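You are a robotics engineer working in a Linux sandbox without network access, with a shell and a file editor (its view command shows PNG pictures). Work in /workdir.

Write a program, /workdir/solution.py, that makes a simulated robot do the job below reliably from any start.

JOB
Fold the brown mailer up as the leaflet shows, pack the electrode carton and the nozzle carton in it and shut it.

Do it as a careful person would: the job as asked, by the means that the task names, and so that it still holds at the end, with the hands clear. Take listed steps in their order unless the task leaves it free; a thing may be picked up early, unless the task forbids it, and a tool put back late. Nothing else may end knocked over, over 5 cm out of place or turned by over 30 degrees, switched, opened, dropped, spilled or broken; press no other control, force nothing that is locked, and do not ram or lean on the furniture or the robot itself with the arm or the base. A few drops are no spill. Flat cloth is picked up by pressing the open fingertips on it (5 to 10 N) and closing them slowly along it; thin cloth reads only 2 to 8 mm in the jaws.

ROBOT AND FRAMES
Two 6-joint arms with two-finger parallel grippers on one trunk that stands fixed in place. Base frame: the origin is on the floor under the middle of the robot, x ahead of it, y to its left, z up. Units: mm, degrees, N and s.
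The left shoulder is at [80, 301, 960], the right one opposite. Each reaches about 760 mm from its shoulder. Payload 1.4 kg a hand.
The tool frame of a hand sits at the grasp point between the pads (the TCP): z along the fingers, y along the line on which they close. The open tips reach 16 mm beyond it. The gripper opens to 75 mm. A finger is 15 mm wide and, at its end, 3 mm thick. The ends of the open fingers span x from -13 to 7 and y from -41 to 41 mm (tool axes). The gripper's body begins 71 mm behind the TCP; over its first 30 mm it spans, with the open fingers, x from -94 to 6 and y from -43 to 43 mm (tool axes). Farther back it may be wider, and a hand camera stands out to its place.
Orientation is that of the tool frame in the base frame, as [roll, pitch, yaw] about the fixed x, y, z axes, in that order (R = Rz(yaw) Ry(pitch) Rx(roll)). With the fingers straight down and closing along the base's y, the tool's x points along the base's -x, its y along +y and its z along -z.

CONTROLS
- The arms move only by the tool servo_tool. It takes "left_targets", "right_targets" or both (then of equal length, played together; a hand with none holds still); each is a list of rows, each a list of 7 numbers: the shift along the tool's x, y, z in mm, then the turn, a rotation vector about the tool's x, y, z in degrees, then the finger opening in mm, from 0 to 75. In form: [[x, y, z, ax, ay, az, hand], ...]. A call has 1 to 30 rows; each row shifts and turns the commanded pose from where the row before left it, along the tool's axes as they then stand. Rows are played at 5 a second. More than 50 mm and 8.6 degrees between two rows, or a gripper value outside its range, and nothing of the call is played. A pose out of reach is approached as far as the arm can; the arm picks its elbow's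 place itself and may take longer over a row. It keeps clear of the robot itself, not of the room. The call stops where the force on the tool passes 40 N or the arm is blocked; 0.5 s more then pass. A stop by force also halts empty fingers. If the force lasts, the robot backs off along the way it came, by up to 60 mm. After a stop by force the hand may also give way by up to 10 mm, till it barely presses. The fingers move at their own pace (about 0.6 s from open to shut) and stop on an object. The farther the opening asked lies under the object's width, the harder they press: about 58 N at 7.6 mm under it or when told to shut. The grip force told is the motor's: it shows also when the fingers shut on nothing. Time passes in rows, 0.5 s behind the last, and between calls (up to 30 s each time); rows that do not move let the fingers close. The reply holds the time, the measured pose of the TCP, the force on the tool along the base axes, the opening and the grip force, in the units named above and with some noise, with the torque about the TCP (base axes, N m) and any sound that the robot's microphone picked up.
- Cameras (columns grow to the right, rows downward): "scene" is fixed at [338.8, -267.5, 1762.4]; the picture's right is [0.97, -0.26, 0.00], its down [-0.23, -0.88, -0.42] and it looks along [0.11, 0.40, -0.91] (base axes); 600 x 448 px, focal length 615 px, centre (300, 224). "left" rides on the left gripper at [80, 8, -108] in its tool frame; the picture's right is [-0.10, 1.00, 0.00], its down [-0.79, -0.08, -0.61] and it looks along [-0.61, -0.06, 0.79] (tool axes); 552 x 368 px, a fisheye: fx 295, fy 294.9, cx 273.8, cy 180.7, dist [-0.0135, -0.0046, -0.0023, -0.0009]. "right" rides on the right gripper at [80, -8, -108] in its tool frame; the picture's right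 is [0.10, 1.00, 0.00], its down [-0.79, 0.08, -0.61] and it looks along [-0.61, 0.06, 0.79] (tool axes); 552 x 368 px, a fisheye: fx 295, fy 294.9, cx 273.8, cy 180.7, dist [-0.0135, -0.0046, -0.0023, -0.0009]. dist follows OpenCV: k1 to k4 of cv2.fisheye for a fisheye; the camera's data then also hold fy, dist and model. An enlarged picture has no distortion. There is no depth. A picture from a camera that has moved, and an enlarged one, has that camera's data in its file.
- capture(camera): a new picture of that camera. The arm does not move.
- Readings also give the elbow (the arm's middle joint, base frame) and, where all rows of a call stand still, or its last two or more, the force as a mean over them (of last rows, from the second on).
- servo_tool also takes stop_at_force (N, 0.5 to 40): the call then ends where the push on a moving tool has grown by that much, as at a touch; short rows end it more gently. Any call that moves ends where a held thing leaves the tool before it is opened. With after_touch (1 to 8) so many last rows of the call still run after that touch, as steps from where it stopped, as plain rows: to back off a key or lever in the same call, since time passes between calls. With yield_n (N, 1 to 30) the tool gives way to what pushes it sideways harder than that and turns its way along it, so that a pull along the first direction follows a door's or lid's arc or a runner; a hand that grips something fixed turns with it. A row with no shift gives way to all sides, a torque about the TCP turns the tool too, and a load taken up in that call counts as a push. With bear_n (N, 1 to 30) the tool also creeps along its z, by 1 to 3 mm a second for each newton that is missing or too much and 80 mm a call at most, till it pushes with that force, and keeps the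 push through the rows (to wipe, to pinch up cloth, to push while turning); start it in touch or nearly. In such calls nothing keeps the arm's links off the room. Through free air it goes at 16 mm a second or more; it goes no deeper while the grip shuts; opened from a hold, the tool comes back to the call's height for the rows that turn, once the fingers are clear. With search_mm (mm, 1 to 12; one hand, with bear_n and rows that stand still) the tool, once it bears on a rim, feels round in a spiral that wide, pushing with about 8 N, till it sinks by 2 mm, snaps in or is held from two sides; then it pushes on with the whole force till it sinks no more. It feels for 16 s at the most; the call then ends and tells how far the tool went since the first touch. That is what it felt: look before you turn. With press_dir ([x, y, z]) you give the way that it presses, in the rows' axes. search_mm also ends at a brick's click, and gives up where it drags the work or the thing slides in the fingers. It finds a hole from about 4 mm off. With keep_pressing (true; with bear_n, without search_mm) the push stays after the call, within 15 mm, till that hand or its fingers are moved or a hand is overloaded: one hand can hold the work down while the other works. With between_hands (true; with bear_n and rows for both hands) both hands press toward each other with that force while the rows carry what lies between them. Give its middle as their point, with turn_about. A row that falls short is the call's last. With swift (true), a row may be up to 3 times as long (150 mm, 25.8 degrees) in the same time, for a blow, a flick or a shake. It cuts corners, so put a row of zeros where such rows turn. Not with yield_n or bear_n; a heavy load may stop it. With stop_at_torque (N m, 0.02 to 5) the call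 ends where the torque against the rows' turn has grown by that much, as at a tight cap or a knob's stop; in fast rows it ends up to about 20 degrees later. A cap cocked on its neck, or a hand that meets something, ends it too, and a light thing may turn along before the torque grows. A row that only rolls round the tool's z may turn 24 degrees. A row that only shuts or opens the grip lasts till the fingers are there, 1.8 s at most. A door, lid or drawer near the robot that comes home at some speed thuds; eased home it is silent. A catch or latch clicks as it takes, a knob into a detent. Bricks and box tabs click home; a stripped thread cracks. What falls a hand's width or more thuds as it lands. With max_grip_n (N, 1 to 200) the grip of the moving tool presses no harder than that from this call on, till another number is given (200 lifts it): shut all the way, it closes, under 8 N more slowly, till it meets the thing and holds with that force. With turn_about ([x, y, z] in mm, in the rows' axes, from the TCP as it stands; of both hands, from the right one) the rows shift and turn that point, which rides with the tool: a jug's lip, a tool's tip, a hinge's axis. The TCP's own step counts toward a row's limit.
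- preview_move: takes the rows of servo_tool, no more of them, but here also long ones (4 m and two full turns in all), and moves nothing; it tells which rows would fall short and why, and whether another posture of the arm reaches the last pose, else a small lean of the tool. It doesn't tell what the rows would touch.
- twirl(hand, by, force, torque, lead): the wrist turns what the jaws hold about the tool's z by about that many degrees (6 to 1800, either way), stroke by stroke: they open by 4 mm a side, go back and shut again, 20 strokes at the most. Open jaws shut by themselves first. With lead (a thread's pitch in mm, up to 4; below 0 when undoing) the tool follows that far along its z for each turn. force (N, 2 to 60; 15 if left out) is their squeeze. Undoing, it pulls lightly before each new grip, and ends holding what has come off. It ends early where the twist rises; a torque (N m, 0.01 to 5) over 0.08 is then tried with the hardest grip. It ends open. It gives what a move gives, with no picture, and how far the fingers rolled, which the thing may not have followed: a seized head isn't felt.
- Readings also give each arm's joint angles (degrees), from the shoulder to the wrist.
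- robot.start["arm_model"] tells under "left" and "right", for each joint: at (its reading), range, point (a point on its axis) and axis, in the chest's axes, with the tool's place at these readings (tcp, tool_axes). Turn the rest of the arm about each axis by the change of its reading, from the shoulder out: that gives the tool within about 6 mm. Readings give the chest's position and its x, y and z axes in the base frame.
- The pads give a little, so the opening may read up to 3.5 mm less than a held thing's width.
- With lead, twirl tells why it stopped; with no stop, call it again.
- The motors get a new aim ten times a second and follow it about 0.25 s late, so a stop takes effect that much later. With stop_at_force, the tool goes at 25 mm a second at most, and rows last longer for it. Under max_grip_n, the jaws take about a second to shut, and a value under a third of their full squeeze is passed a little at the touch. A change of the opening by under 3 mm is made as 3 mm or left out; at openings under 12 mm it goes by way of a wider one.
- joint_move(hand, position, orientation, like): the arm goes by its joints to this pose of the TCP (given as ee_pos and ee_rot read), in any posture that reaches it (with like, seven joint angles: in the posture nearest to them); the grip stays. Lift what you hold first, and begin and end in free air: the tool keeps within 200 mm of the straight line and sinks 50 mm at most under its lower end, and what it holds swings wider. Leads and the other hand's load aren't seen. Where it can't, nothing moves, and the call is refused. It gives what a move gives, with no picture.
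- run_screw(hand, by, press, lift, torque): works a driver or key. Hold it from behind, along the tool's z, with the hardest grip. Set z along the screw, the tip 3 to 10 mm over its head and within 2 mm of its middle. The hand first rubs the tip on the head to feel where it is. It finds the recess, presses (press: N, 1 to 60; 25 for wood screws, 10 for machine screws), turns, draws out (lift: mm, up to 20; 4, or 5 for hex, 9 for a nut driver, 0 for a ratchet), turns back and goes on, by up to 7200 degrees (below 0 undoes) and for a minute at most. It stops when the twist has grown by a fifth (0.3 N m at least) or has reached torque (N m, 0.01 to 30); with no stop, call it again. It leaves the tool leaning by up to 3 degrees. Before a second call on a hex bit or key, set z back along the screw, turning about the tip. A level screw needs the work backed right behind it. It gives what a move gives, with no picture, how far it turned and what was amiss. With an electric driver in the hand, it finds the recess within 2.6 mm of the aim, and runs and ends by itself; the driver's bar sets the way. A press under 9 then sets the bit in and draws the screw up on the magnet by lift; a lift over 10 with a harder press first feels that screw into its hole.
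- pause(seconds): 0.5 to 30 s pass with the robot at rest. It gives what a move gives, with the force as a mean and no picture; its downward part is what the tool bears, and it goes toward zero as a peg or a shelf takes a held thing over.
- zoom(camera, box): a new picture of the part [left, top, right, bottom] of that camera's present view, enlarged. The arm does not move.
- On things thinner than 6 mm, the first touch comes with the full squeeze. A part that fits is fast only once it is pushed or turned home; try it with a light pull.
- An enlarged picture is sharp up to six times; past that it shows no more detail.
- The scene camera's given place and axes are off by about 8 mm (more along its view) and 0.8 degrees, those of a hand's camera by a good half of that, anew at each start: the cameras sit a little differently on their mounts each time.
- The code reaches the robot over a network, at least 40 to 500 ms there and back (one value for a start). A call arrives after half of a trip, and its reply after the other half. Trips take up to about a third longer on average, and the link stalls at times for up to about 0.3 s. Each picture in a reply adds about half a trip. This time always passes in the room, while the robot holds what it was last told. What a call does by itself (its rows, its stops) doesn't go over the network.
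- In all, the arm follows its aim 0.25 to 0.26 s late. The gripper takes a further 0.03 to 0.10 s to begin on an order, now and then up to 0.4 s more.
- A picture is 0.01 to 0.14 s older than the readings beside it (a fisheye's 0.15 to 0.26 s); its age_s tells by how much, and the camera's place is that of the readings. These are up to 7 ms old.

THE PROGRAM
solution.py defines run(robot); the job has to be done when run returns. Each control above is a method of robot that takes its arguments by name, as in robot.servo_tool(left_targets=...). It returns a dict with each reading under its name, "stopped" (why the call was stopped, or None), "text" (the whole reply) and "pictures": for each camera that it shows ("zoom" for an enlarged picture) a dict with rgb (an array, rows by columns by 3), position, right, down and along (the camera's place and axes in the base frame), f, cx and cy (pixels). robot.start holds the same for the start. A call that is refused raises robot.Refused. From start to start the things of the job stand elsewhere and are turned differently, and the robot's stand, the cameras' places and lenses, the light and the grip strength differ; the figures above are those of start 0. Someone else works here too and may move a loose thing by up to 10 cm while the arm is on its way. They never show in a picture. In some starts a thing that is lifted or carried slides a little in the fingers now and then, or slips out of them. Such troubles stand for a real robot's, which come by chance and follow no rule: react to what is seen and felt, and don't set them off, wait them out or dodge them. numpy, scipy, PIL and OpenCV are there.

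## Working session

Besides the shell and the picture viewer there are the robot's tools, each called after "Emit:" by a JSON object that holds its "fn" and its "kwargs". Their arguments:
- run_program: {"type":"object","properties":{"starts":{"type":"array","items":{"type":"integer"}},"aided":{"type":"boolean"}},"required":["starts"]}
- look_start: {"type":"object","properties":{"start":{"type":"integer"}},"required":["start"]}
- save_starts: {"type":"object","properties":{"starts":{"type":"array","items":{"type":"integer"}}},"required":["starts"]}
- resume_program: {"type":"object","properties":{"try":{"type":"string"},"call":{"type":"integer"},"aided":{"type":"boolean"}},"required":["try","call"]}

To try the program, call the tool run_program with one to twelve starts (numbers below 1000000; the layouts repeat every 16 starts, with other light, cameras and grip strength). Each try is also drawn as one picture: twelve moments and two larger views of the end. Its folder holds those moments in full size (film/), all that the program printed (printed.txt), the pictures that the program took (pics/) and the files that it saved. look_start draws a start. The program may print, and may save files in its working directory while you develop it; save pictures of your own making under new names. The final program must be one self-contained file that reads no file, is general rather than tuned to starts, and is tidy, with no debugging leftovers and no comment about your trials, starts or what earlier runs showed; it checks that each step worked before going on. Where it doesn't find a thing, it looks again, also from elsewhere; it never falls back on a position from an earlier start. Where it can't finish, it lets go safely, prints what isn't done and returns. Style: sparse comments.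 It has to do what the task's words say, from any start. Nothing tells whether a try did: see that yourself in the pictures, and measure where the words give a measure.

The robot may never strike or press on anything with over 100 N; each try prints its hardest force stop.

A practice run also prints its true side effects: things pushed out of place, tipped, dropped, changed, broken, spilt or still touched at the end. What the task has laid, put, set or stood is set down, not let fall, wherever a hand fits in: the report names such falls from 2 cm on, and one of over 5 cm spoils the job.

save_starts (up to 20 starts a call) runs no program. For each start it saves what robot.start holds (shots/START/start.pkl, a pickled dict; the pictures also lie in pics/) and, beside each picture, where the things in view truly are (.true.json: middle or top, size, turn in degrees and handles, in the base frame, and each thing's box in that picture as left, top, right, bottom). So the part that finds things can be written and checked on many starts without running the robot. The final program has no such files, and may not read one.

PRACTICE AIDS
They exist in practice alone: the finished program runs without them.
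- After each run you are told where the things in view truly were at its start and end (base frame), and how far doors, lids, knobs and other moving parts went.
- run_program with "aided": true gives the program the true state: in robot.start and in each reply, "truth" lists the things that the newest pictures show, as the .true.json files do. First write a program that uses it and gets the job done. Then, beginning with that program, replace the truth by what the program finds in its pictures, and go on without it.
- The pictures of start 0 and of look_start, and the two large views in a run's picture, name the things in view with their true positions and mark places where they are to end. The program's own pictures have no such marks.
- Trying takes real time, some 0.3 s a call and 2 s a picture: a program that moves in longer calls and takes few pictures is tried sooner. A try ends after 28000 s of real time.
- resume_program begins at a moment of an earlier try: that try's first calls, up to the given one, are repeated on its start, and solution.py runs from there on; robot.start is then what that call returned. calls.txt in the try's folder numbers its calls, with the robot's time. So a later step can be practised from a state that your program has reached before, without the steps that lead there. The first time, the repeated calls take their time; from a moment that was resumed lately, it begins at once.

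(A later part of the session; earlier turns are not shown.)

```bash
cd /workdir; ls; wc -l src/*.py; cat src/rig.py
```

```text
dev
geo.py
mont.py
old
pics
rect.py
runs
shots
solution.py
src
src_0150
src_076
src_080
start0
v
   418 src/bench.py
    49 src/cam.py
   116 src/eyes.py
   559 src/fold.py
   135 src/kin.py
   245 src/rig.py
   330 src/see.py
   152 src/shapes.py
  2004 total
from shapes import *
import re

STIFFNESS = np.array([240, 240, 240, 22, 20, 15.0])
SWEEP = np.array([7, 7, 6, 4, 3.5, 1.8])
OTHER = {'left': 'right', 'right': 'left'}
FINGERS_DOWN = np.diag([-1, 1, -1.0])
PARK = {hand: frame(rot(UP, 25 * s) @ FINGERS_DOWN, (215, 510 * s, 950)) for hand, s in SIDE.items()}


class Trouble(Exception):
    pass


class Way:
    """A pose of the tool, its opening, and the force that it is to exert at a point."""

    def __init__(self, pose, grip, force=None, at=None):
        self.pose, self.grip, self.force = pose, float(np.clip(grip, 0, 75)), force
        self.at = pose[:3, 3] if at is None else at

    def shifted(self, by):
        return Way(frame(None, by) @ self.pose, self.grip, self.force, self.at + by)


def sag(hand, q):
    """How far the joints give, unseen by their motors, under the hand's weight."""
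    torque = -9.81 * jacobian(hand, q, apply(fk(hand, q), (-35, 0, -105)))[2]
    return torque * (0, 0.1, 0.1, 0.2, 0.2, 0) + np.tanh(10 * torque) * (0, 0, 0, 0.08, 0.08, 0)


def base_error(errors):
    return frame(None, (400, 0, TABLE)) @ twist(errors[6:12]) @ frame(None, (-400, 0, -TABLE))


class Arm:
    """Maps between an arm's readings and where it truly is. errors: of its joints, its base, its camera's mount and lens."""

    def __init__(self, hand, start):
        self.hand, self.errors = hand, np.zeros(21)
        self.command, self.grip = read_pose(start, hand), float(start[hand + '_grip_width'])

    def sagged(self, reading):
        q = ik(self.hand, reading)[0]
        return q + sag(self.hand, q)

    def true(self, reading):
        return base_error(self.errors) @ fk(self.hand, self.sagged(reading) + self.errors[:6])

    def joints_for(self, way):
        q = ik(self.hand, inv(base_error(self.errors)) @ way.pose)[0]
        if way.force is not None:
            q = q + np.degrees(jacobian(self.hand, q, way.at)[:3].T @ way.force / STIFFNESS)
        return q - self.errors[:6] - sag(self.hand, q - self.errors[:6])

    def margin(self, way):
        return min(ik(self.hand, way.pose)[1] + 2, joint_margin(self.joints_for(way)))

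    def in_reach(self, way):
        """The way, turned a little about its point if the joints' limits call for that."""
        for k in range(8):
            if self.margin(way) > 1:
                if k: log('TURNED', self.hand, 1.5 * k)
                return way
            way = max((Way(about(way.at, axis, 1.5) @ way.pose, way.grip, way.force, way.at) for axis in BALL), key=self.margin)
        raise Trouble(f'the {self.hand} hand cannot reach {way.at.round()}')


class Rig:
    def __init__(self, robot):
        self.robot, self.last = robot, robot.start
        self.arms = {hand: Arm(hand, robot.start) for hand in HANDS}
        self.things = np.zeros((0, 3))
        self.clicks = 0
        self.random = np.random.default_rng(0)

    def pose(self, hand):
        return self.arms[hand].true(read_pose(self.last, hand))

    def width(self, hand):
        return self.last[hand + '_grip_width']

    def squeeze(self, hand):
        return self.last[hand + '_grasp_force']

    def force(self, hand):
        return np.array(self.last.get(hand + '_mean force', self.last[hand + '_ft_force']), float)

    def resync(self, hand):
        """The command is the measured pose plus the joints' deflection under the measured load."""
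        reading = read_pose(self.last, hand)
        q = ik(hand, reading)[0]
        load = np.r_[self.last[hand + '_ft_force'], self.last[hand + '_wrist_torque']] * bool(self.last['stopped'])
        self.arms[hand].command = fk(hand, q - np.degrees(jacobian(hand, q, reading[:3, 3]).T @ load / STIFFNESS))

    def play(self, tracks, **options):
        """tracks: for each hand one (commanded pose, opening) a row. Returns the row at which something left the fingers, if any."""
        for first in range(0, len(next(iter(tracks.values()))), 30):
            rows = {}
            for hand, track in tracks.items():
                poses, grips = zip(*track[first:first + 30])
                steps = [untwist(inv(a) @ b).round(4).tolist() for a, b in zip((self.arms[hand].command, *poses), poses)]
                rows[hand + '_targets'] = [[*step, grip] for step, grip in zip(steps, grips)]
            try:
                self.last = self.robot.servo_tool(**rows, **options)
            except self.robot.Refused as refusal:
                raise Trouble(f'a move was refused ({refusal})')
            self.clicks += 'click' in str(self.last.get('heard'))
            for hand, track in tracks.items():
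                self.arms[hand].command, self.arms[hand].grip = track[:first + 30][-1]
            for hand in HANDS:
                if self.last['stopped'] or f'{hand} hand out of reach' in self.last['text']:
                    log('INTERRUPTED', self.last['stopped'], [(k, v) for k, v in self.last.items() if 'reach' in k])
                    self.resync(hand)
            if 'held thing left' in str(self.last['stopped']):
                return first + int((re.findall(r'row (\d+)', self.last['stopped']) or [1])[0])
            if self.last['stopped']:
                raise Trouble('a hand has met something in its way')

    def together(self, ways, step=12.0, turn=6.0, hold=0, carrying=False, **options):
        """Straight moves through the ways given for one hand or, in step, for both."""
        tracks, ends = {hand: [(self.arms[hand].command, 0)] for hand in ways}, [0]
        for stage in zip(*ways.values()):
            goals = {}
            for hand, way in zip(ways, stage):
                arm = self.arms[hand]
                goals[hand] = (tracks[hand][-1][0], fk(hand, arm.joints_for(arm.in_reach(way))), way.grip)
            moves = np.array([untwist(inv(a) @ b) for a, b, _ in goals.values()]).reshape(-1, 2, 3)
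            n = int((np.linalg.norm(moves, axis=2) / (step, turn)).max()) + 1
            for hand, (a, b, grip) in goals.items():
                tracks[hand] += [(between(a, b, (i + 1) / n), grip) for i in range(n)]
            ends.append(ends[-1] + n)
        row = self.play({hand: track[1:] + track[-1:] * hold for hand, track in tracks.items()}, **options)
        if row and not carrying:
            done = np.searchsorted(ends[1:-1], row)
            self.together({hand: track[done:] for hand, track in ways.items()}, step, turn, hold, **options)

    def move(self, hand, ways, **options):
        self.together({hand: ways}, **options)

    def miss(self, hand, way):
        return way.at - apply(self.pose(hand) @ inv(way.pose), way.at)

    def follow(self, ways, extra=None, **options):
        """Moves through ways that are shifted by extra, and returns the shift that would have done better."""
        extra = extra or {hand: np.zeros(3) for hand in ways}
        self.together({hand: [way.shifted(extra[hand]) for way in track] for hand, track in ways.items()}, hold=1, **options)
        return {hand: np.clip(extra[hand] + 0.7 * self.miss(hand, track[-1]), -12, 12) for hand, track in ways.items()}

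    def settle(self, ways, axes=(1, 1, 1), within=2.0, tries=3):
        """Makes up for the joints' friction until the hands' working points are where these ways put them."""
        extra = {hand: np.zeros(3) for hand in ways}
        for _ in range(tries):
            errors = {hand: self.miss(hand, way) * axes for hand, way in ways.items()}
            if max(map(np.linalg.norm, errors.values())) < within:
                break
            for hand in ways:
                extra[hand] += np.clip(0.8 * errors[hand], -10, 10)
            self.together({hand: [way.shifted(extra[hand])] for hand, way in ways.items()}, hold=1)
        return extra

    def ease(self, ways):
        """How far a pose of both hands is from the joints' limits, the shelf and the other arm."""
        q = {hand: ik(hand, way.pose)[0] for hand, way in ways.items()}
        apart = arm_gap('left', q['left'], 75, arm_points('right', q['right'], 75)) if len(q) > 1 else np.inf
        return min(apart, *(min(self.arms[hand].margin(way) * 2, arm_gap(hand, q[hand], 75, SHELF)) for hand, way in ways.items()))

    def obstacles(self, hand):
        other = OTHER[hand]
        q = ik(other, self.pose(other))[0]
        return np.concatenate([self.things, SHELF, arm_points(other, q, self.width(other), 12)])

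    def clearance(self, hand, q, grip, points):
        return min(arm_gap(hand, q, grip, points), height_over_table(hand, q, grip))

    def route(self, hand, start, goal, grip, room=16.0):
        """Joint angles to pass on a free way, or None. Near its ends the way may be as tight as they are."""
        points = self.obstacles(hand)
        probes = hand_corners(hand, grip)[::5]
        ends = [(apply(fk(hand, q), probes), self.clearance(hand, q, grip, points) - 2) for q in (start, goal)]

        def clear(q):
            at = apply(fk(hand, q), probes)
            need = min(room, *(gap + 0.12 * np.linalg.norm(at - end, axis=1).max() for end, gap in ends))
            return self.clearance(hand, q, grip, points) >= need

        def free(a, b):
            n = int(abs(b - a) @ SWEEP / 20) + 2
            return all(clear(a + (b - a) * f) for f in sorted(np.arange(1, n + 1) / n, key=lambda f: (f * 2.618) % 1))

        def nearest(tree, q):
            return min(tree, key=lambda path: abs(path[-1] - q) @ SWEEP)

        trees = [[[start]], [[goal]]]
        path = [start, goal] if free(start, goal) else None
        for attempt in range(0 if path else 700):
            grown, other = trees[attempt % 2], trees[1 - attempt % 2]
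            branch = grown[-self.random.integers(1, min(len(grown), 12) + 1)] if attempt % 3 else grown[0]
            pose = fk(hand, branch[-1])
            shift = self.random.normal(25 * UP - 25 * pose[:3, 2], 35) * self.random.uniform(0.4, 1.8)
            aimed = between(pose, fk(hand, other[0][0]), self.random.uniform(0, 0.5) ** 2)
            q, margin = ik(hand, frame(None, shift) @ aimed @ twist(np.r_[0, 0, 0, self.random.normal(0, 7, 3)]))
            if margin > 3 and free(branch[-1], q):
                grown.append(branch + [q])
                link = nearest(other, q)
                if free(q, link[-1]):
                    path = (grown[-1] + link[::-1])[::1 - 2 * (attempt % 2)]
                    break
        if path is None:
            return None
        stations = [0]
        while stations[-1] < len(path) - 1:
            i = stations[-1]
            stations.append(next(k for k in range(len(path) - 1, i, -1) if k == i + 1 or free(path[i], path[k])))
        return [path[i] for i in stations[1:]]

    def travel(self, hand, pose, grip=None, hold=1):
        arm = self.arms[hand]
        way = arm.in_reach(Way(pose, arm.grip if grip is None else grip))
        if way.grip < arm.grip - 10:
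            self.play({hand: [(arm.command, way.grip)]})
        start, goal = ik(hand, self.pose(hand))[0], ik(hand, way.pose)[0]
        stations = self.route(hand, start, goal, max(way.grip, arm.grip))
        if stations is None:
            raise Trouble(f'the {hand} hand has no free way to {pose[:3, 3].round()}')
        q, track = ik(hand, arm.command)[0], []
        for station in stations:
            target = arm.joints_for(Way(fk(hand, station), 0))
            for n in range(1, 80):
                poses = [fk(hand, q + (target - q) * i / n) for i in range(n + 1)]
                steps = np.array([untwist(inv(a) @ b) for a, b in zip(poses, poses[1:])])
                if (np.linalg.norm(steps.reshape(-1, 2, 3), axis=2) < (42, 8.3)).all():
                    break
            track += [(p, way.grip) for p in poses[1:]]
            q = target
        self.play({hand: track + track[-1:] * hold})
        miss = np.linalg.norm(read_pose(self.last, hand)[:3, 3] - track[-1][0][:3, 3])
        if miss > 20:
            log('DRIFT', hand, miss)
            self.resync(hand)
            raise Trouble(f'the {hand} hand has not got to {pose[:3, 3].round()}')

    def park(self, hand):
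        if np.linalg.norm(self.pose(hand)[:3, 3] - PARK[hand][:3, 3]) > 20:
            self.travel(hand, PARK[hand])
```

```bash
cd /workdir; cat src/bench.py
```

```text
from eyes import *
import contextlib
import itertools

X, Y = np.array([1.0, 0, 0]), np.array([0, 1.0, 0])
TIPS = (0.5, 0, TIP)
MIDDLE = np.array([0, 70, 0.0])
DRAG_SPOTS = np.array(mirrored([(55, -85), (108, -75), (60, 0), (118, -30), (118, 30), (185, 0), (108, 75), (55, 80),
                                (55, 135), (55, 185)]), float)
CARTONS = {'electrode': ('blue', (118, 38), 'left'), 'nozzle': ('yellow', (80, 36), 'right')}
# Where the left hand looks from: azimuth and size of its lean, azimuth of its camera, tilt, fingertips' height.
FIRST_SIGHTS = ((90, 0, 180, 0, 170), (180, 0, 180, 30, 130), (180, 20, 90, 40, 90), (90, 55, 180, 0, 80))
MORE_SIGHTS = ((90, 28, 180, 22, 130), (90, 45, 180, 10, 60), (100, 42, 225, 0, 100), (180, 0, 180, 10, 110), (180, 0, 90, 8, 150))
BOX_SIGHT, TOP_SIGHT, END_SIGHT = (90, 20, 150, 20, 130), (180, 10, 90, -10, 110), (180, 20, 90, 38, 70)


def sin(deg):
    return np.sin(np.radians(deg))


def cos(deg):
    return np.cos(np.radians(deg))


def slanted(toward, lean, camera, tilt=0.0):
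    """Tool axes: fingers down, the hand tilted toward its camera's side, then leant toward another."""
    upright = aim(-cos(tilt) * UP - sin(tilt) * unit(camera), unit(camera))
    return rot(unit(np.cross(UP, toward)), lean) @ upright


def heading(azimuth, s=1):
    return np.array([s * cos(azimuth), sin(azimuth), 0])


def stance(azimuth, lean, camera, s=1):
    """Tool axes of a hand that leans toward one azimuth with its camera toward another; s = -1 mirrors them."""
    return slanted(heading(azimuth, s), lean, heading(camera, s))


def raised(way, height, grip):
    return Way(frame(None, height * UP) @ way.pose, grip)


def carton_points(name, pose):
    half = np.divide(CARTONS[name][1], 2)
    return apply(pose, shell(-half[0], half[0], -half[1], half[1], 0, CARTON_HEIGHT, 12))


def crowding(points, others, room):
    """How many of the others lie within this room of the points, seen from above."""
    return (cKDTree(points[:, :2]).query(others[:, :2], distance_upper_bound=room)[0] < room).sum()


class Bench:
    """Keeps track of what is on the table and lays it out. Points are in the mailer's frame unless told otherwise."""

    def __init__(self, rig):
        self.rig, self.eyes = rig, Eyes(rig)
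        self.pose, self.folds, self.checked, self.cartons, self.ready = None, {}, {}, {}, set()
        self.fixtures, self.edge = np.zeros((0, 3)), None

    def way(self, axes, point, grip, offset=TIPS, force=None):
        """The point `offset` of the tool at a point, exerting a force there."""
        pose = self.pose @ frame(axes, np.asarray(point, float) - axes @ offset)
        return Way(pose, grip, None if force is None else self.pose[:3, :3] @ force, apply(self.pose, point))

    def where(self, hand, offset=TIPS):
        return apply(inv(self.pose) @ self.rig.pose(hand), offset)

    def others(self):
        return np.concatenate([self.fixtures] + [carton_points(*item) for item in self.cartons.items()])

    def refresh(self):
        self.rig.things = np.concatenate([self.others()] + ([] if self.pose is None else [mailer_points(self.pose, self.folds)]))

    def park(self, *hands):
        self.refresh()
        for hand in hands or HANDS:
            self.rig.park(hand)

    def approach(self, hand, way, back=(0, 0, 25)):
        self.refresh()
        self.rig.travel(hand, frame(None, self.pose[:3, :3] @ back) @ way.pose, way.grip)

    def behind(self, name, folds, spot, axes, gap=0.0, push=0.0, grip=0.0):
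        """The shut fingertips against a panel's outer face, at a spot in the flat blank's coordinates."""
        panel = panel_frames(np.eye(4), {**self.folds, **folds})[name]
        normal = panel[:3, 2]
        reach = (block(-4.5, 5.5, -3, 3, -1, 0) @ axes.T @ normal).max()
        return self.way(axes, apply(panel, (*spot, 0)) - (reach + gap) * normal, grip, force=push * normal)

    def hold_down(self, hand, spot, axes, brace=0 * UP, press=22, grip=0):
        point = np.array([*spot, CARD + 3 * abs(axes[2, 1])])
        away = np.linalg.norm(self.where(hand) - point)
        if away < 12 and self.rig.force(hand)[2] > 0.7 * press:
            return
        if away > 60:
            self.approach(hand, self.way(axes, point, grip))
        self.rig.move(hand, [self.way(axes, point + 6 * UP, grip), self.way(axes, point, grip, force=brace - 0.8 * press * UP)], step=10, hold=1)
        self.show('hold', hand)
        asked = 0.8 * press
        for _ in range(3):
            missing = press - self.rig.force(hand)[2]
            if abs(missing) < 3:
                break
            asked += missing
            self.rig.move(hand, [self.way(axes, point, grip, force=brace - asked * UP)], hold=2); self.show('hold', hand)

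    def let_go(self, hand, shift=(0, 0, 30)):
        pose, grip = self.rig.pose(hand), self.rig.arms[hand].grip
        self.rig.move(hand, [Way(frame(None, s) @ pose, grip) for s in (6 * UP, self.pose[:3, :3] @ shift)], step=20)

    def peer(self, hand, target, azimuth, lean, camera, tilt, height):
        """A view from a hand's camera, aimed as nearly at a point on the table as the arm allows, or None."""
        rig, s = self.rig, SIDE[hand]
        axes = slanted(heading(s * azimuth), lean, heading(s * camera), tilt)
        eye, ray = axes @ (80, 0, -124) + height * UP, axes @ (-sin(24), 0, cos(24))
        self.refresh()
        for dx, dy in sorted(itertools.product(range(-120, 121, 30), range(-70, 141, 35)), key=lambda d: np.hypot(*d)):
            tips = np.maximum(target, (300, -900, 0)) + (dx, dy * s, 0) + ray * eye[2] / ray[2] - eye + height * UP
            pose = frame(axes, tips - axes @ TIPS)
            if tips[0] > 190 and rig.ease({hand: Way(pose, 75)}) > 22 and arm_gap(hand, ik(hand, pose)[0], 75, rig.obstacles(hand)) > 30:
                rig.travel(hand, pose, 75, hold=3)
                return self.eyes.take(hand)

    def roam(self, hands, target):
        """Views of a place with one hand after the other brought near it, which stays there if the caller has seen enough."""
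        for hand in hands:
            for sight in (MORE_SIGHTS[-1], *FIRST_SIGHTS[:3]):
                view = self.peer(hand, target, *sight)
                if view:
                    yield view
                    yield self.eyes.take('scene')
            self.park(hand)

    def find_blank(self):
        self.pose = None
        self.park()
        for view in itertools.chain([self.eyes.take('scene')], self.roam(HANDS, np.array([370, 0, TABLE]))):
            pose, share, seen = find_blank(view)
            if share > max(0.35, 0.7 * seen):
                self.pose = pose
                self.park()
                return
        raise Trouble('the flat mailer is not to be seen')

    def blank_moved(self, before):
        """Whether the scene camera shows the blank elsewhere than in an earlier view."""
        fits = [Fit([self.eyes.renewed(view)], self.pose, {}, (20, 20, 0.1, 0.1, 0.1, 4), {}).search().refine()
                for view in (before, self.eyes.take('scene', mailer_points(self.pose, {})))]
        return np.linalg.norm(fits[0].x - fits[1].x) > 2 or fits[1].support() < fits[0].support() - 0.3

    def survey(self, sights):
        """All cameras look at the flat blank, which tells how they and the arms are off. Returns their views."""
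        eyes = self.eyes
        for _ in range(3):
            earlier, enough = list(eyes.sights), True
            self.park()
            eyes.new_blank(self.pose)
            views = [eyes.take('scene', mailer_points(self.pose, {}))]
            eyes.learn(views[0])
            for hand in HANDS:
                own = []
                for sight in sights:
                    view = self.peer(hand, apply(eyes.blank(), MIDDLE), *sight)
                    own += [view] * bool(view and eyes.learn(view))
                if len(own) > 2:
                    eyes.learn_tips(own)
                views, enough = views + own, enough and len(own) > 2
                self.park(hand)
            self.pose = eyes.blank()
            if not self.blank_moved(views[0]):
                if enough:
                    return [eyes.renewed(view) for view in views]
                sights = FIRST_SIGHTS + MORE_SIGHTS
            else:
                eyes.sights = earlier
                eyes.solve()
            self.find_blank()
        raise Trouble('the hand cameras do not show the flat mailer well enough')

    def views(self, hands, sight, moved):
        """The scene camera's view of the mailer and those of some hands, as they stand or sent to look."""
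        if sight:
            self.park()
        points = mailer_points(self.pose, self.folds)[::8]
        views = [self.eyes.take('scene', np.concatenate([points + shift for shift in 2 * moved * BALL * (1, 1, 0)]))]
        for hand in hands:
            if sight:
                self.park()
            views.append(self.peer(hand, apply(self.pose, (0, 15, 0)), *sight) if sight else self.eyes.take(hand))
        return [view for view in views if view]

    def look(self, hands=(), sight=None, moved=4.0, loose=(), least=0.6):
        """Finds the mailer anew. Of the folds seen, it takes over the loose ones and those that are far from what was meant."""
        fit = fit_mailer(self.views(hands, sight, moved), self.pose, self.folds, self.checked, moved, dict(loose))
        if fit.support() < least:
            raise Trouble('the mailer does not look as it should')
        pose, seen = fit.state()
        self.pose = planar(*pose[:2, 3], yaw_of(pose))
        self.folds.update({name: angle for name, angle in seen.items() if name in loose or abs(angle - self.folds[name]) > 10})
        self.checked = dict(self.folds)
        return fit

    def withdraw(self):
        """Sets down or lets go of what the hands hold, and parks them. A shut hand, which may hold the mailer down, leaves last."""
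        rig = self.rig
        for hand in sorted(HANDS, key=rig.width, reverse=True):
            if np.linalg.norm(rig.pose(hand)[:3, 3] - PARK[hand][:3, 3]) > 20:
                with contextlib.suppress(Trouble):
                    if rig.squeeze(hand) > 8 and rig.width(hand) > 25:
                        rig.move(hand, [raised(Way(rig.pose(hand), 0), TABLE + 20 - rig.pose(hand)[2, 3], 0)], stop_at_force=12)
                with contextlib.suppress(Trouble):
                    pose, astride = rig.pose(hand), rig.width(hand) > 1.5
                    way = Way(pose, rig.width(hand) + 18 * astride)
                    clear = raised(Way(pose @ frame(None, (0, 0, -40)), 0), 20, way.grip)
                    rig.move(hand, [way], hold=2, max_grip_n=200)
                    rig.move(hand, [clear, Way(clear.pose, 75 * astride)], hold=3)
        for hand in HANDS:
            with contextlib.suppress(Trouble):
                self.park(hand)
        self.park()

    def regain(self):
        """Clears the view and seeks the mailer over a wide area, from several sides."""
        for sight, moved in ((BOX_SIGHT, 25), (FIRST_SIGHTS[0], 50), (TOP_SIGHT, 70)):
            with contextlib.suppress(Trouble):
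                self.withdraw()
                self.look(HANDS, sight, moved)
                self.park()
                return
        self.withdraw()
        self.look(HANDS, BOX_SIGHT, 25, least=0.45)
        self.park()

    def spot_carton(self, name, view, near=(430, 0, TABLE), reach=540):
        colour, size, _ = CARTONS[name]
        pose, score = find_carton(view, colour, size, np.array(near, float), reach)
        pose, score = find_carton(view, colour, size, pose[:3, 3], 20)
        if score > 0.62:
            self.cartons[name] = pose
        return score > 0.62

    def find_carton(self, name):
        hand = CARTONS[name][2]
        self.cartons.pop(name, None)
        for view in itertools.chain([self.eyes.take('scene')], *(self.roam([h], np.array([420, 300 * SIDE[h], TABLE])) for h in (hand, OTHER[hand]))):
            if self.spot_carton(name, view):
                return
        raise Trouble(f'the {name} carton is not to be seen')

    def take_stock(self):
        view = self.eyes.take('scene')
        for name in CARTONS:
            self.spot_carton(name, view)
        known = [mailer_points(self.pose, self.folds)] + [carton_points(*item) for item in self.cartons.items()]
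        self.fixtures = find_obstacles(view, np.concatenate(known))

    def pick(self, name, holds):
        """Takes a carton across its width by the first of these holds (tool poses in its frame) that is within easy reach."""
        rig, hand = self.rig, CARTONS[name][2]

        def merit(option):
            ways = [raised(Way(option[0] @ option[1], 0), z, 62) for z in (0, 60)]
            q = ik(hand, ways[0].pose)[0]
            room = min(24, *(rig.ease({hand: way}) for way in ways), 2 * arm_gap(hand, q, 62, self.fixtures))
            return room - 0.01 * abs(q[5]) - np.clip(0.5 * (8 - arm_gap(hand, q, 62, tall)), 0, max(0, room - 4))

        for _ in range(6):
            if name not in self.cartons:
                self.find_carton(name)
            self.refresh()
            tall = rig.things[rig.things[:, 2] > TABLE + 20]
            options = [(self.cartons[name] @ planar(0, 0, turn, 0), held) for held in holds for turn in (0, 180)]
            pose, held = options[np.argmax([merit(option) - 1.5 * (k // 2) for k, option in enumerate(options)])]
            if merit((pose, held)) < 2:
                raise Trouble(f'the {name} carton is out of reach')
            rig.travel(hand, raised(Way(pose @ held, 0), 60, 0).pose, 70, hold=2)
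            if not self.spot_carton(name, self.eyes.take(hand), pose[:3, 3], 130):
                self.park(hand)
                self.find_carton(name)
                continue
            off = inv(pose) @ self.cartons[name]
            if np.linalg.norm(off[:3, 3]) > 25 or abs(wrap(yaw_of(off), 180)) > 20:
                continue
            pose = pose @ planar(*off[:2, 3], wrap(yaw_of(off), 180), 0)
            way = Way(pose @ held, 64)
            rig.move(hand, [raised(way, 25, 64), way], hold=1); self.show('at', hand)
            still_there = self.spot_carton(name, self.eyes.take(hand), pose[:3, 3], 130)
            still_there &= np.linalg.norm((self.cartons[name] - pose)[:2, 3]) < 15
            if still_there and rig.pose(hand)[2, 3] < way.pose[2, 3] + 6:
                rig.move(hand, [raised(way, 0, 0)], hold=4, max_grip_n=25); self.show('grip', hand)
                if self.holds(name):
                    return pose, held
            rig.move(hand, [raised(way, 0, 70)] * 3 + [raised(way, 60, 70)], max_grip_n=200)
        raise Trouble(f'the {name} carton cannot be gripped')

    def holds(self, name):
        _, (_, width), hand = CARTONS[name]
        return abs(self.rig.width(hand) - width) < 5

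    def bear(self, name, ways, **options):
        self.cartons.pop(name, None)
        self.rig.move(CARTONS[name][2], ways, hold=1, carrying=True, **options)
        if not self.holds(name):
            raise Trouble(f'the {name} carton has slipped out')

    def set_aside(self, name):
        """Puts a carton where it is out of the folding hands' way."""
        rig, hand = self.rig, CARTONS[name][2]
        holds = [frame(slanted(Y, lean, -X, tilt), (0, 0, 5 + abs(lean) / 2)) @ frame(None, -np.array(TIPS)) for lean, tilt in
                 ((0, 0), (0, 14), (0, -14), (0, 26), (0, -26), (7, 14), (-7, 14), (12, 26), (-12, 26), (12, -14), (-12, -14))]
        taken = np.r_[mailer_points(self.pose, self.folds), self.fixtures[self.fixtures[:, 2] == TABLE]]
        places = [planar(max(400, self.edge + 85) + dx, y * SIDE[hand], 0) for y in (388, 410, 435) for dx in (0, 60)]
        place = min(places, key=lambda pose: crowding(carton_points(name, pose), taken, 22))
        start, held = self.pick(name, holds)
        ends = [Way(pose @ held, 0) for pose in (start, place, place @ planar(0, 0, 180, 0))]
        end = max(ends[1:], key=lambda way: min(rig.ease({hand: Way(between(ends[0].pose, way.pose, f), 0)}) for f in (0.5, 1))
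                  - 0.1 * abs(yaw_of(inv(ends[0].pose) @ way.pose)))
        self.bear(name, [raised(ends[0], 17, 0), raised(end, 17, 0), raised(end, 1, 0)], step=25); self.show('put', hand)
        rig.move(hand, [raised(end, 1, 62)], hold=2, max_grip_n=200)
        rig.move(hand, [raised(end, 65, 62)], step=25)
        self.cartons[name] = place
        self.ready.add(name)
        self.park(hand)

    def drag_ways(self, spot, axes, poses, height=0.0, press=0.0):
        points = np.array([apply(pose, (*spot, CARD + 1 + height)) for pose in poses])
        steps = np.diff(points, axis=0, prepend=points[:1])
        drag = 0.6 * steps / (np.linalg.norm(steps, axis=1, keepdims=True) + 0.3)
        return [Way(frame(axes, p - axes @ TIPS), 0, press * (d - UP), p) for p, d in zip(points, drag)]

    def drag_holds(self, path):
        """For each hand a spot on the blank and tool axes that serve all along a path, or None."""
        rig = self.rig

        def choices(hand):
            for spot in DRAG_SPOTS:
                track = np.array([apply(pose, (*spot, 0)) for pose in path])
                if track[:, 0].min() > self.edge + 22:
                    for tilt in (-5, 12, -18):
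                        axes = slanted(SIDE[hand] * Y, 10, -X, tilt)
                        if all(rig.ease({hand: way}) > 20 and arm_gap(hand, ik(hand, way.pose)[0], 0, self.fixtures) > 10
                               for way in self.drag_ways(spot, axes, path[::4])):
                            yield spot, axes, track[:, 1]
                            break

        pairs = [(min((left[2] - right[2]).min(), 170) - 0.2 * abs(np.linalg.norm(left[0] - right[0]) - 230)
                  - 0.15 * np.linalg.norm(left[0] + right[0]), {'left': left[:2], 'right': right[:2]})
                 for left, right in itertools.product(*map(choices, HANDS))]
        score, holds = max(pairs, key=lambda pair: pair[0], default=(0, None))
        return holds if score > 90 else None

    def drag(self, path, holds):
        """Both hands bear on the flat blank, far apart, and draw it over the table."""
        rig = self.rig

        def both(poses, lift, bearing=1):
            return {hand: [way.shifted(extra[hand]) for way in self.drag_ways(spot, axes, poses, lift, bearing * press[hand])]
                    for hand, (spot, axes) in holds.items()}

        travel = {hand: np.linalg.norm(apply(path[-1] - path[0], (*spot, 0))) for hand, (spot, _) in holds.items()}
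        press = {hand: 3 + 8 * travel[hand] / max(travel.values()) for hand in HANDS}
        extra = {hand: np.zeros(3) for hand in HANDS}
        self.refresh()
        for hand in sorted(HANDS, key=lambda h: abs(rig.pose(h)[1, 3] - both(path[:1], 0)[OTHER[h]][0].at[1])):
            rig.travel(hand, both(path[:1], 25, 0)[hand][0].pose, 0)
        rig.together(both(path[:1], 0), step=9, hold=1); self.show('down', 'left'); self.show('down', 'right')
        holds = {hand: (self.where(hand)[:2], axes) for hand, (_, axes) in holds.items()}
        for stage in (slice(1, 3), slice(3, 5), slice(5, 7), slice(7, 9), slice(8, 9)):
            for hand in HANDS:
                extra[hand][2] += np.clip((rig.force(hand)[2] - press[hand] - 1) / 3, -2, 5)
            ways = {hand: track[stage] for hand, track in both(path, 0).items()}
            rig.together(ways, step=10)
            for hand in HANDS:
                miss = rig.miss(hand, ways[hand][-1].shifted(-extra[hand]))
                extra[hand][:2] = np.clip(extra[hand] + 0.5 * miss, -12, 12)[:2]
        self.pose = path[-1]; self.show('slid', 'left'); self.show('slid', 'right')
        rig.together({hand: [Way(frame(None, z * UP) @ rig.pose(hand), 0) for z in (-2, 5, 60)] for hand in HANDS}, step=14)

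    def lay_out(self):
        """Brings the blank to lie with its lid to the left, where both hands reach behind its long walls."""
        self.look(moved=10)
        low = self.others()[self.others()[:, 2] < TABLE + 5]

        def crowded(pose):
            return crowding(mailer_points(pose, {}), low, 8)

        best = np.clip(self.edge + 130, 335, 395)
        goal = min((planar(x, -40, 0) for x in np.arange(best, 315, -8)), key=crowded)
        for _ in range(9):
            turn = -yaw_of(self.pose)
            if abs(turn) < 5 and np.linalg.norm(self.pose[:3, 3] - goal[:3, 3]) < 14:
                self.survey(MORE_SIGHTS)
                return
            options, start = [], apply(self.pose, MIDDLE)
            for share, reach, back in itertools.product((1, 0.6, 0.3, 0), (1, 0.5), (0, 15, 35, 60)):
                step = share * turn / np.ceil(abs(turn) / 52 + 0.01)
                middle = start + reach * (apply(goal, MIDDLE) - start) - back * X
                path = [planar(*(start + f * (middle - start))[:2], f * step - turn) @ frame(None, -MIDDLE) for f in np.linspace(0, 1, 9)]
                left = abs(turn - step) + 0.15 * np.linalg.norm(apply(goal, MIDDLE) - middle)
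                options.append((left + 4 * sum(map(crowded, path[1:])), path))
            for _, path in sorted(options, key=lambda option: option[0]):
                holds = self.drag_holds(path)
                if holds:
                    break
            else:
                break
            self.drag(path, holds)
            self.look(HANDS, moved=14)
        raise Trouble('the flat mailer cannot be brought into place')

    def get_bearings(self):
        self.find_blank()
        self.take_stock()
        views = self.survey(FIRST_SIGHTS)
        self.edge = find_edge(views + [self.eyes.take('scene')], self.pose)
        self.take_stock()
```

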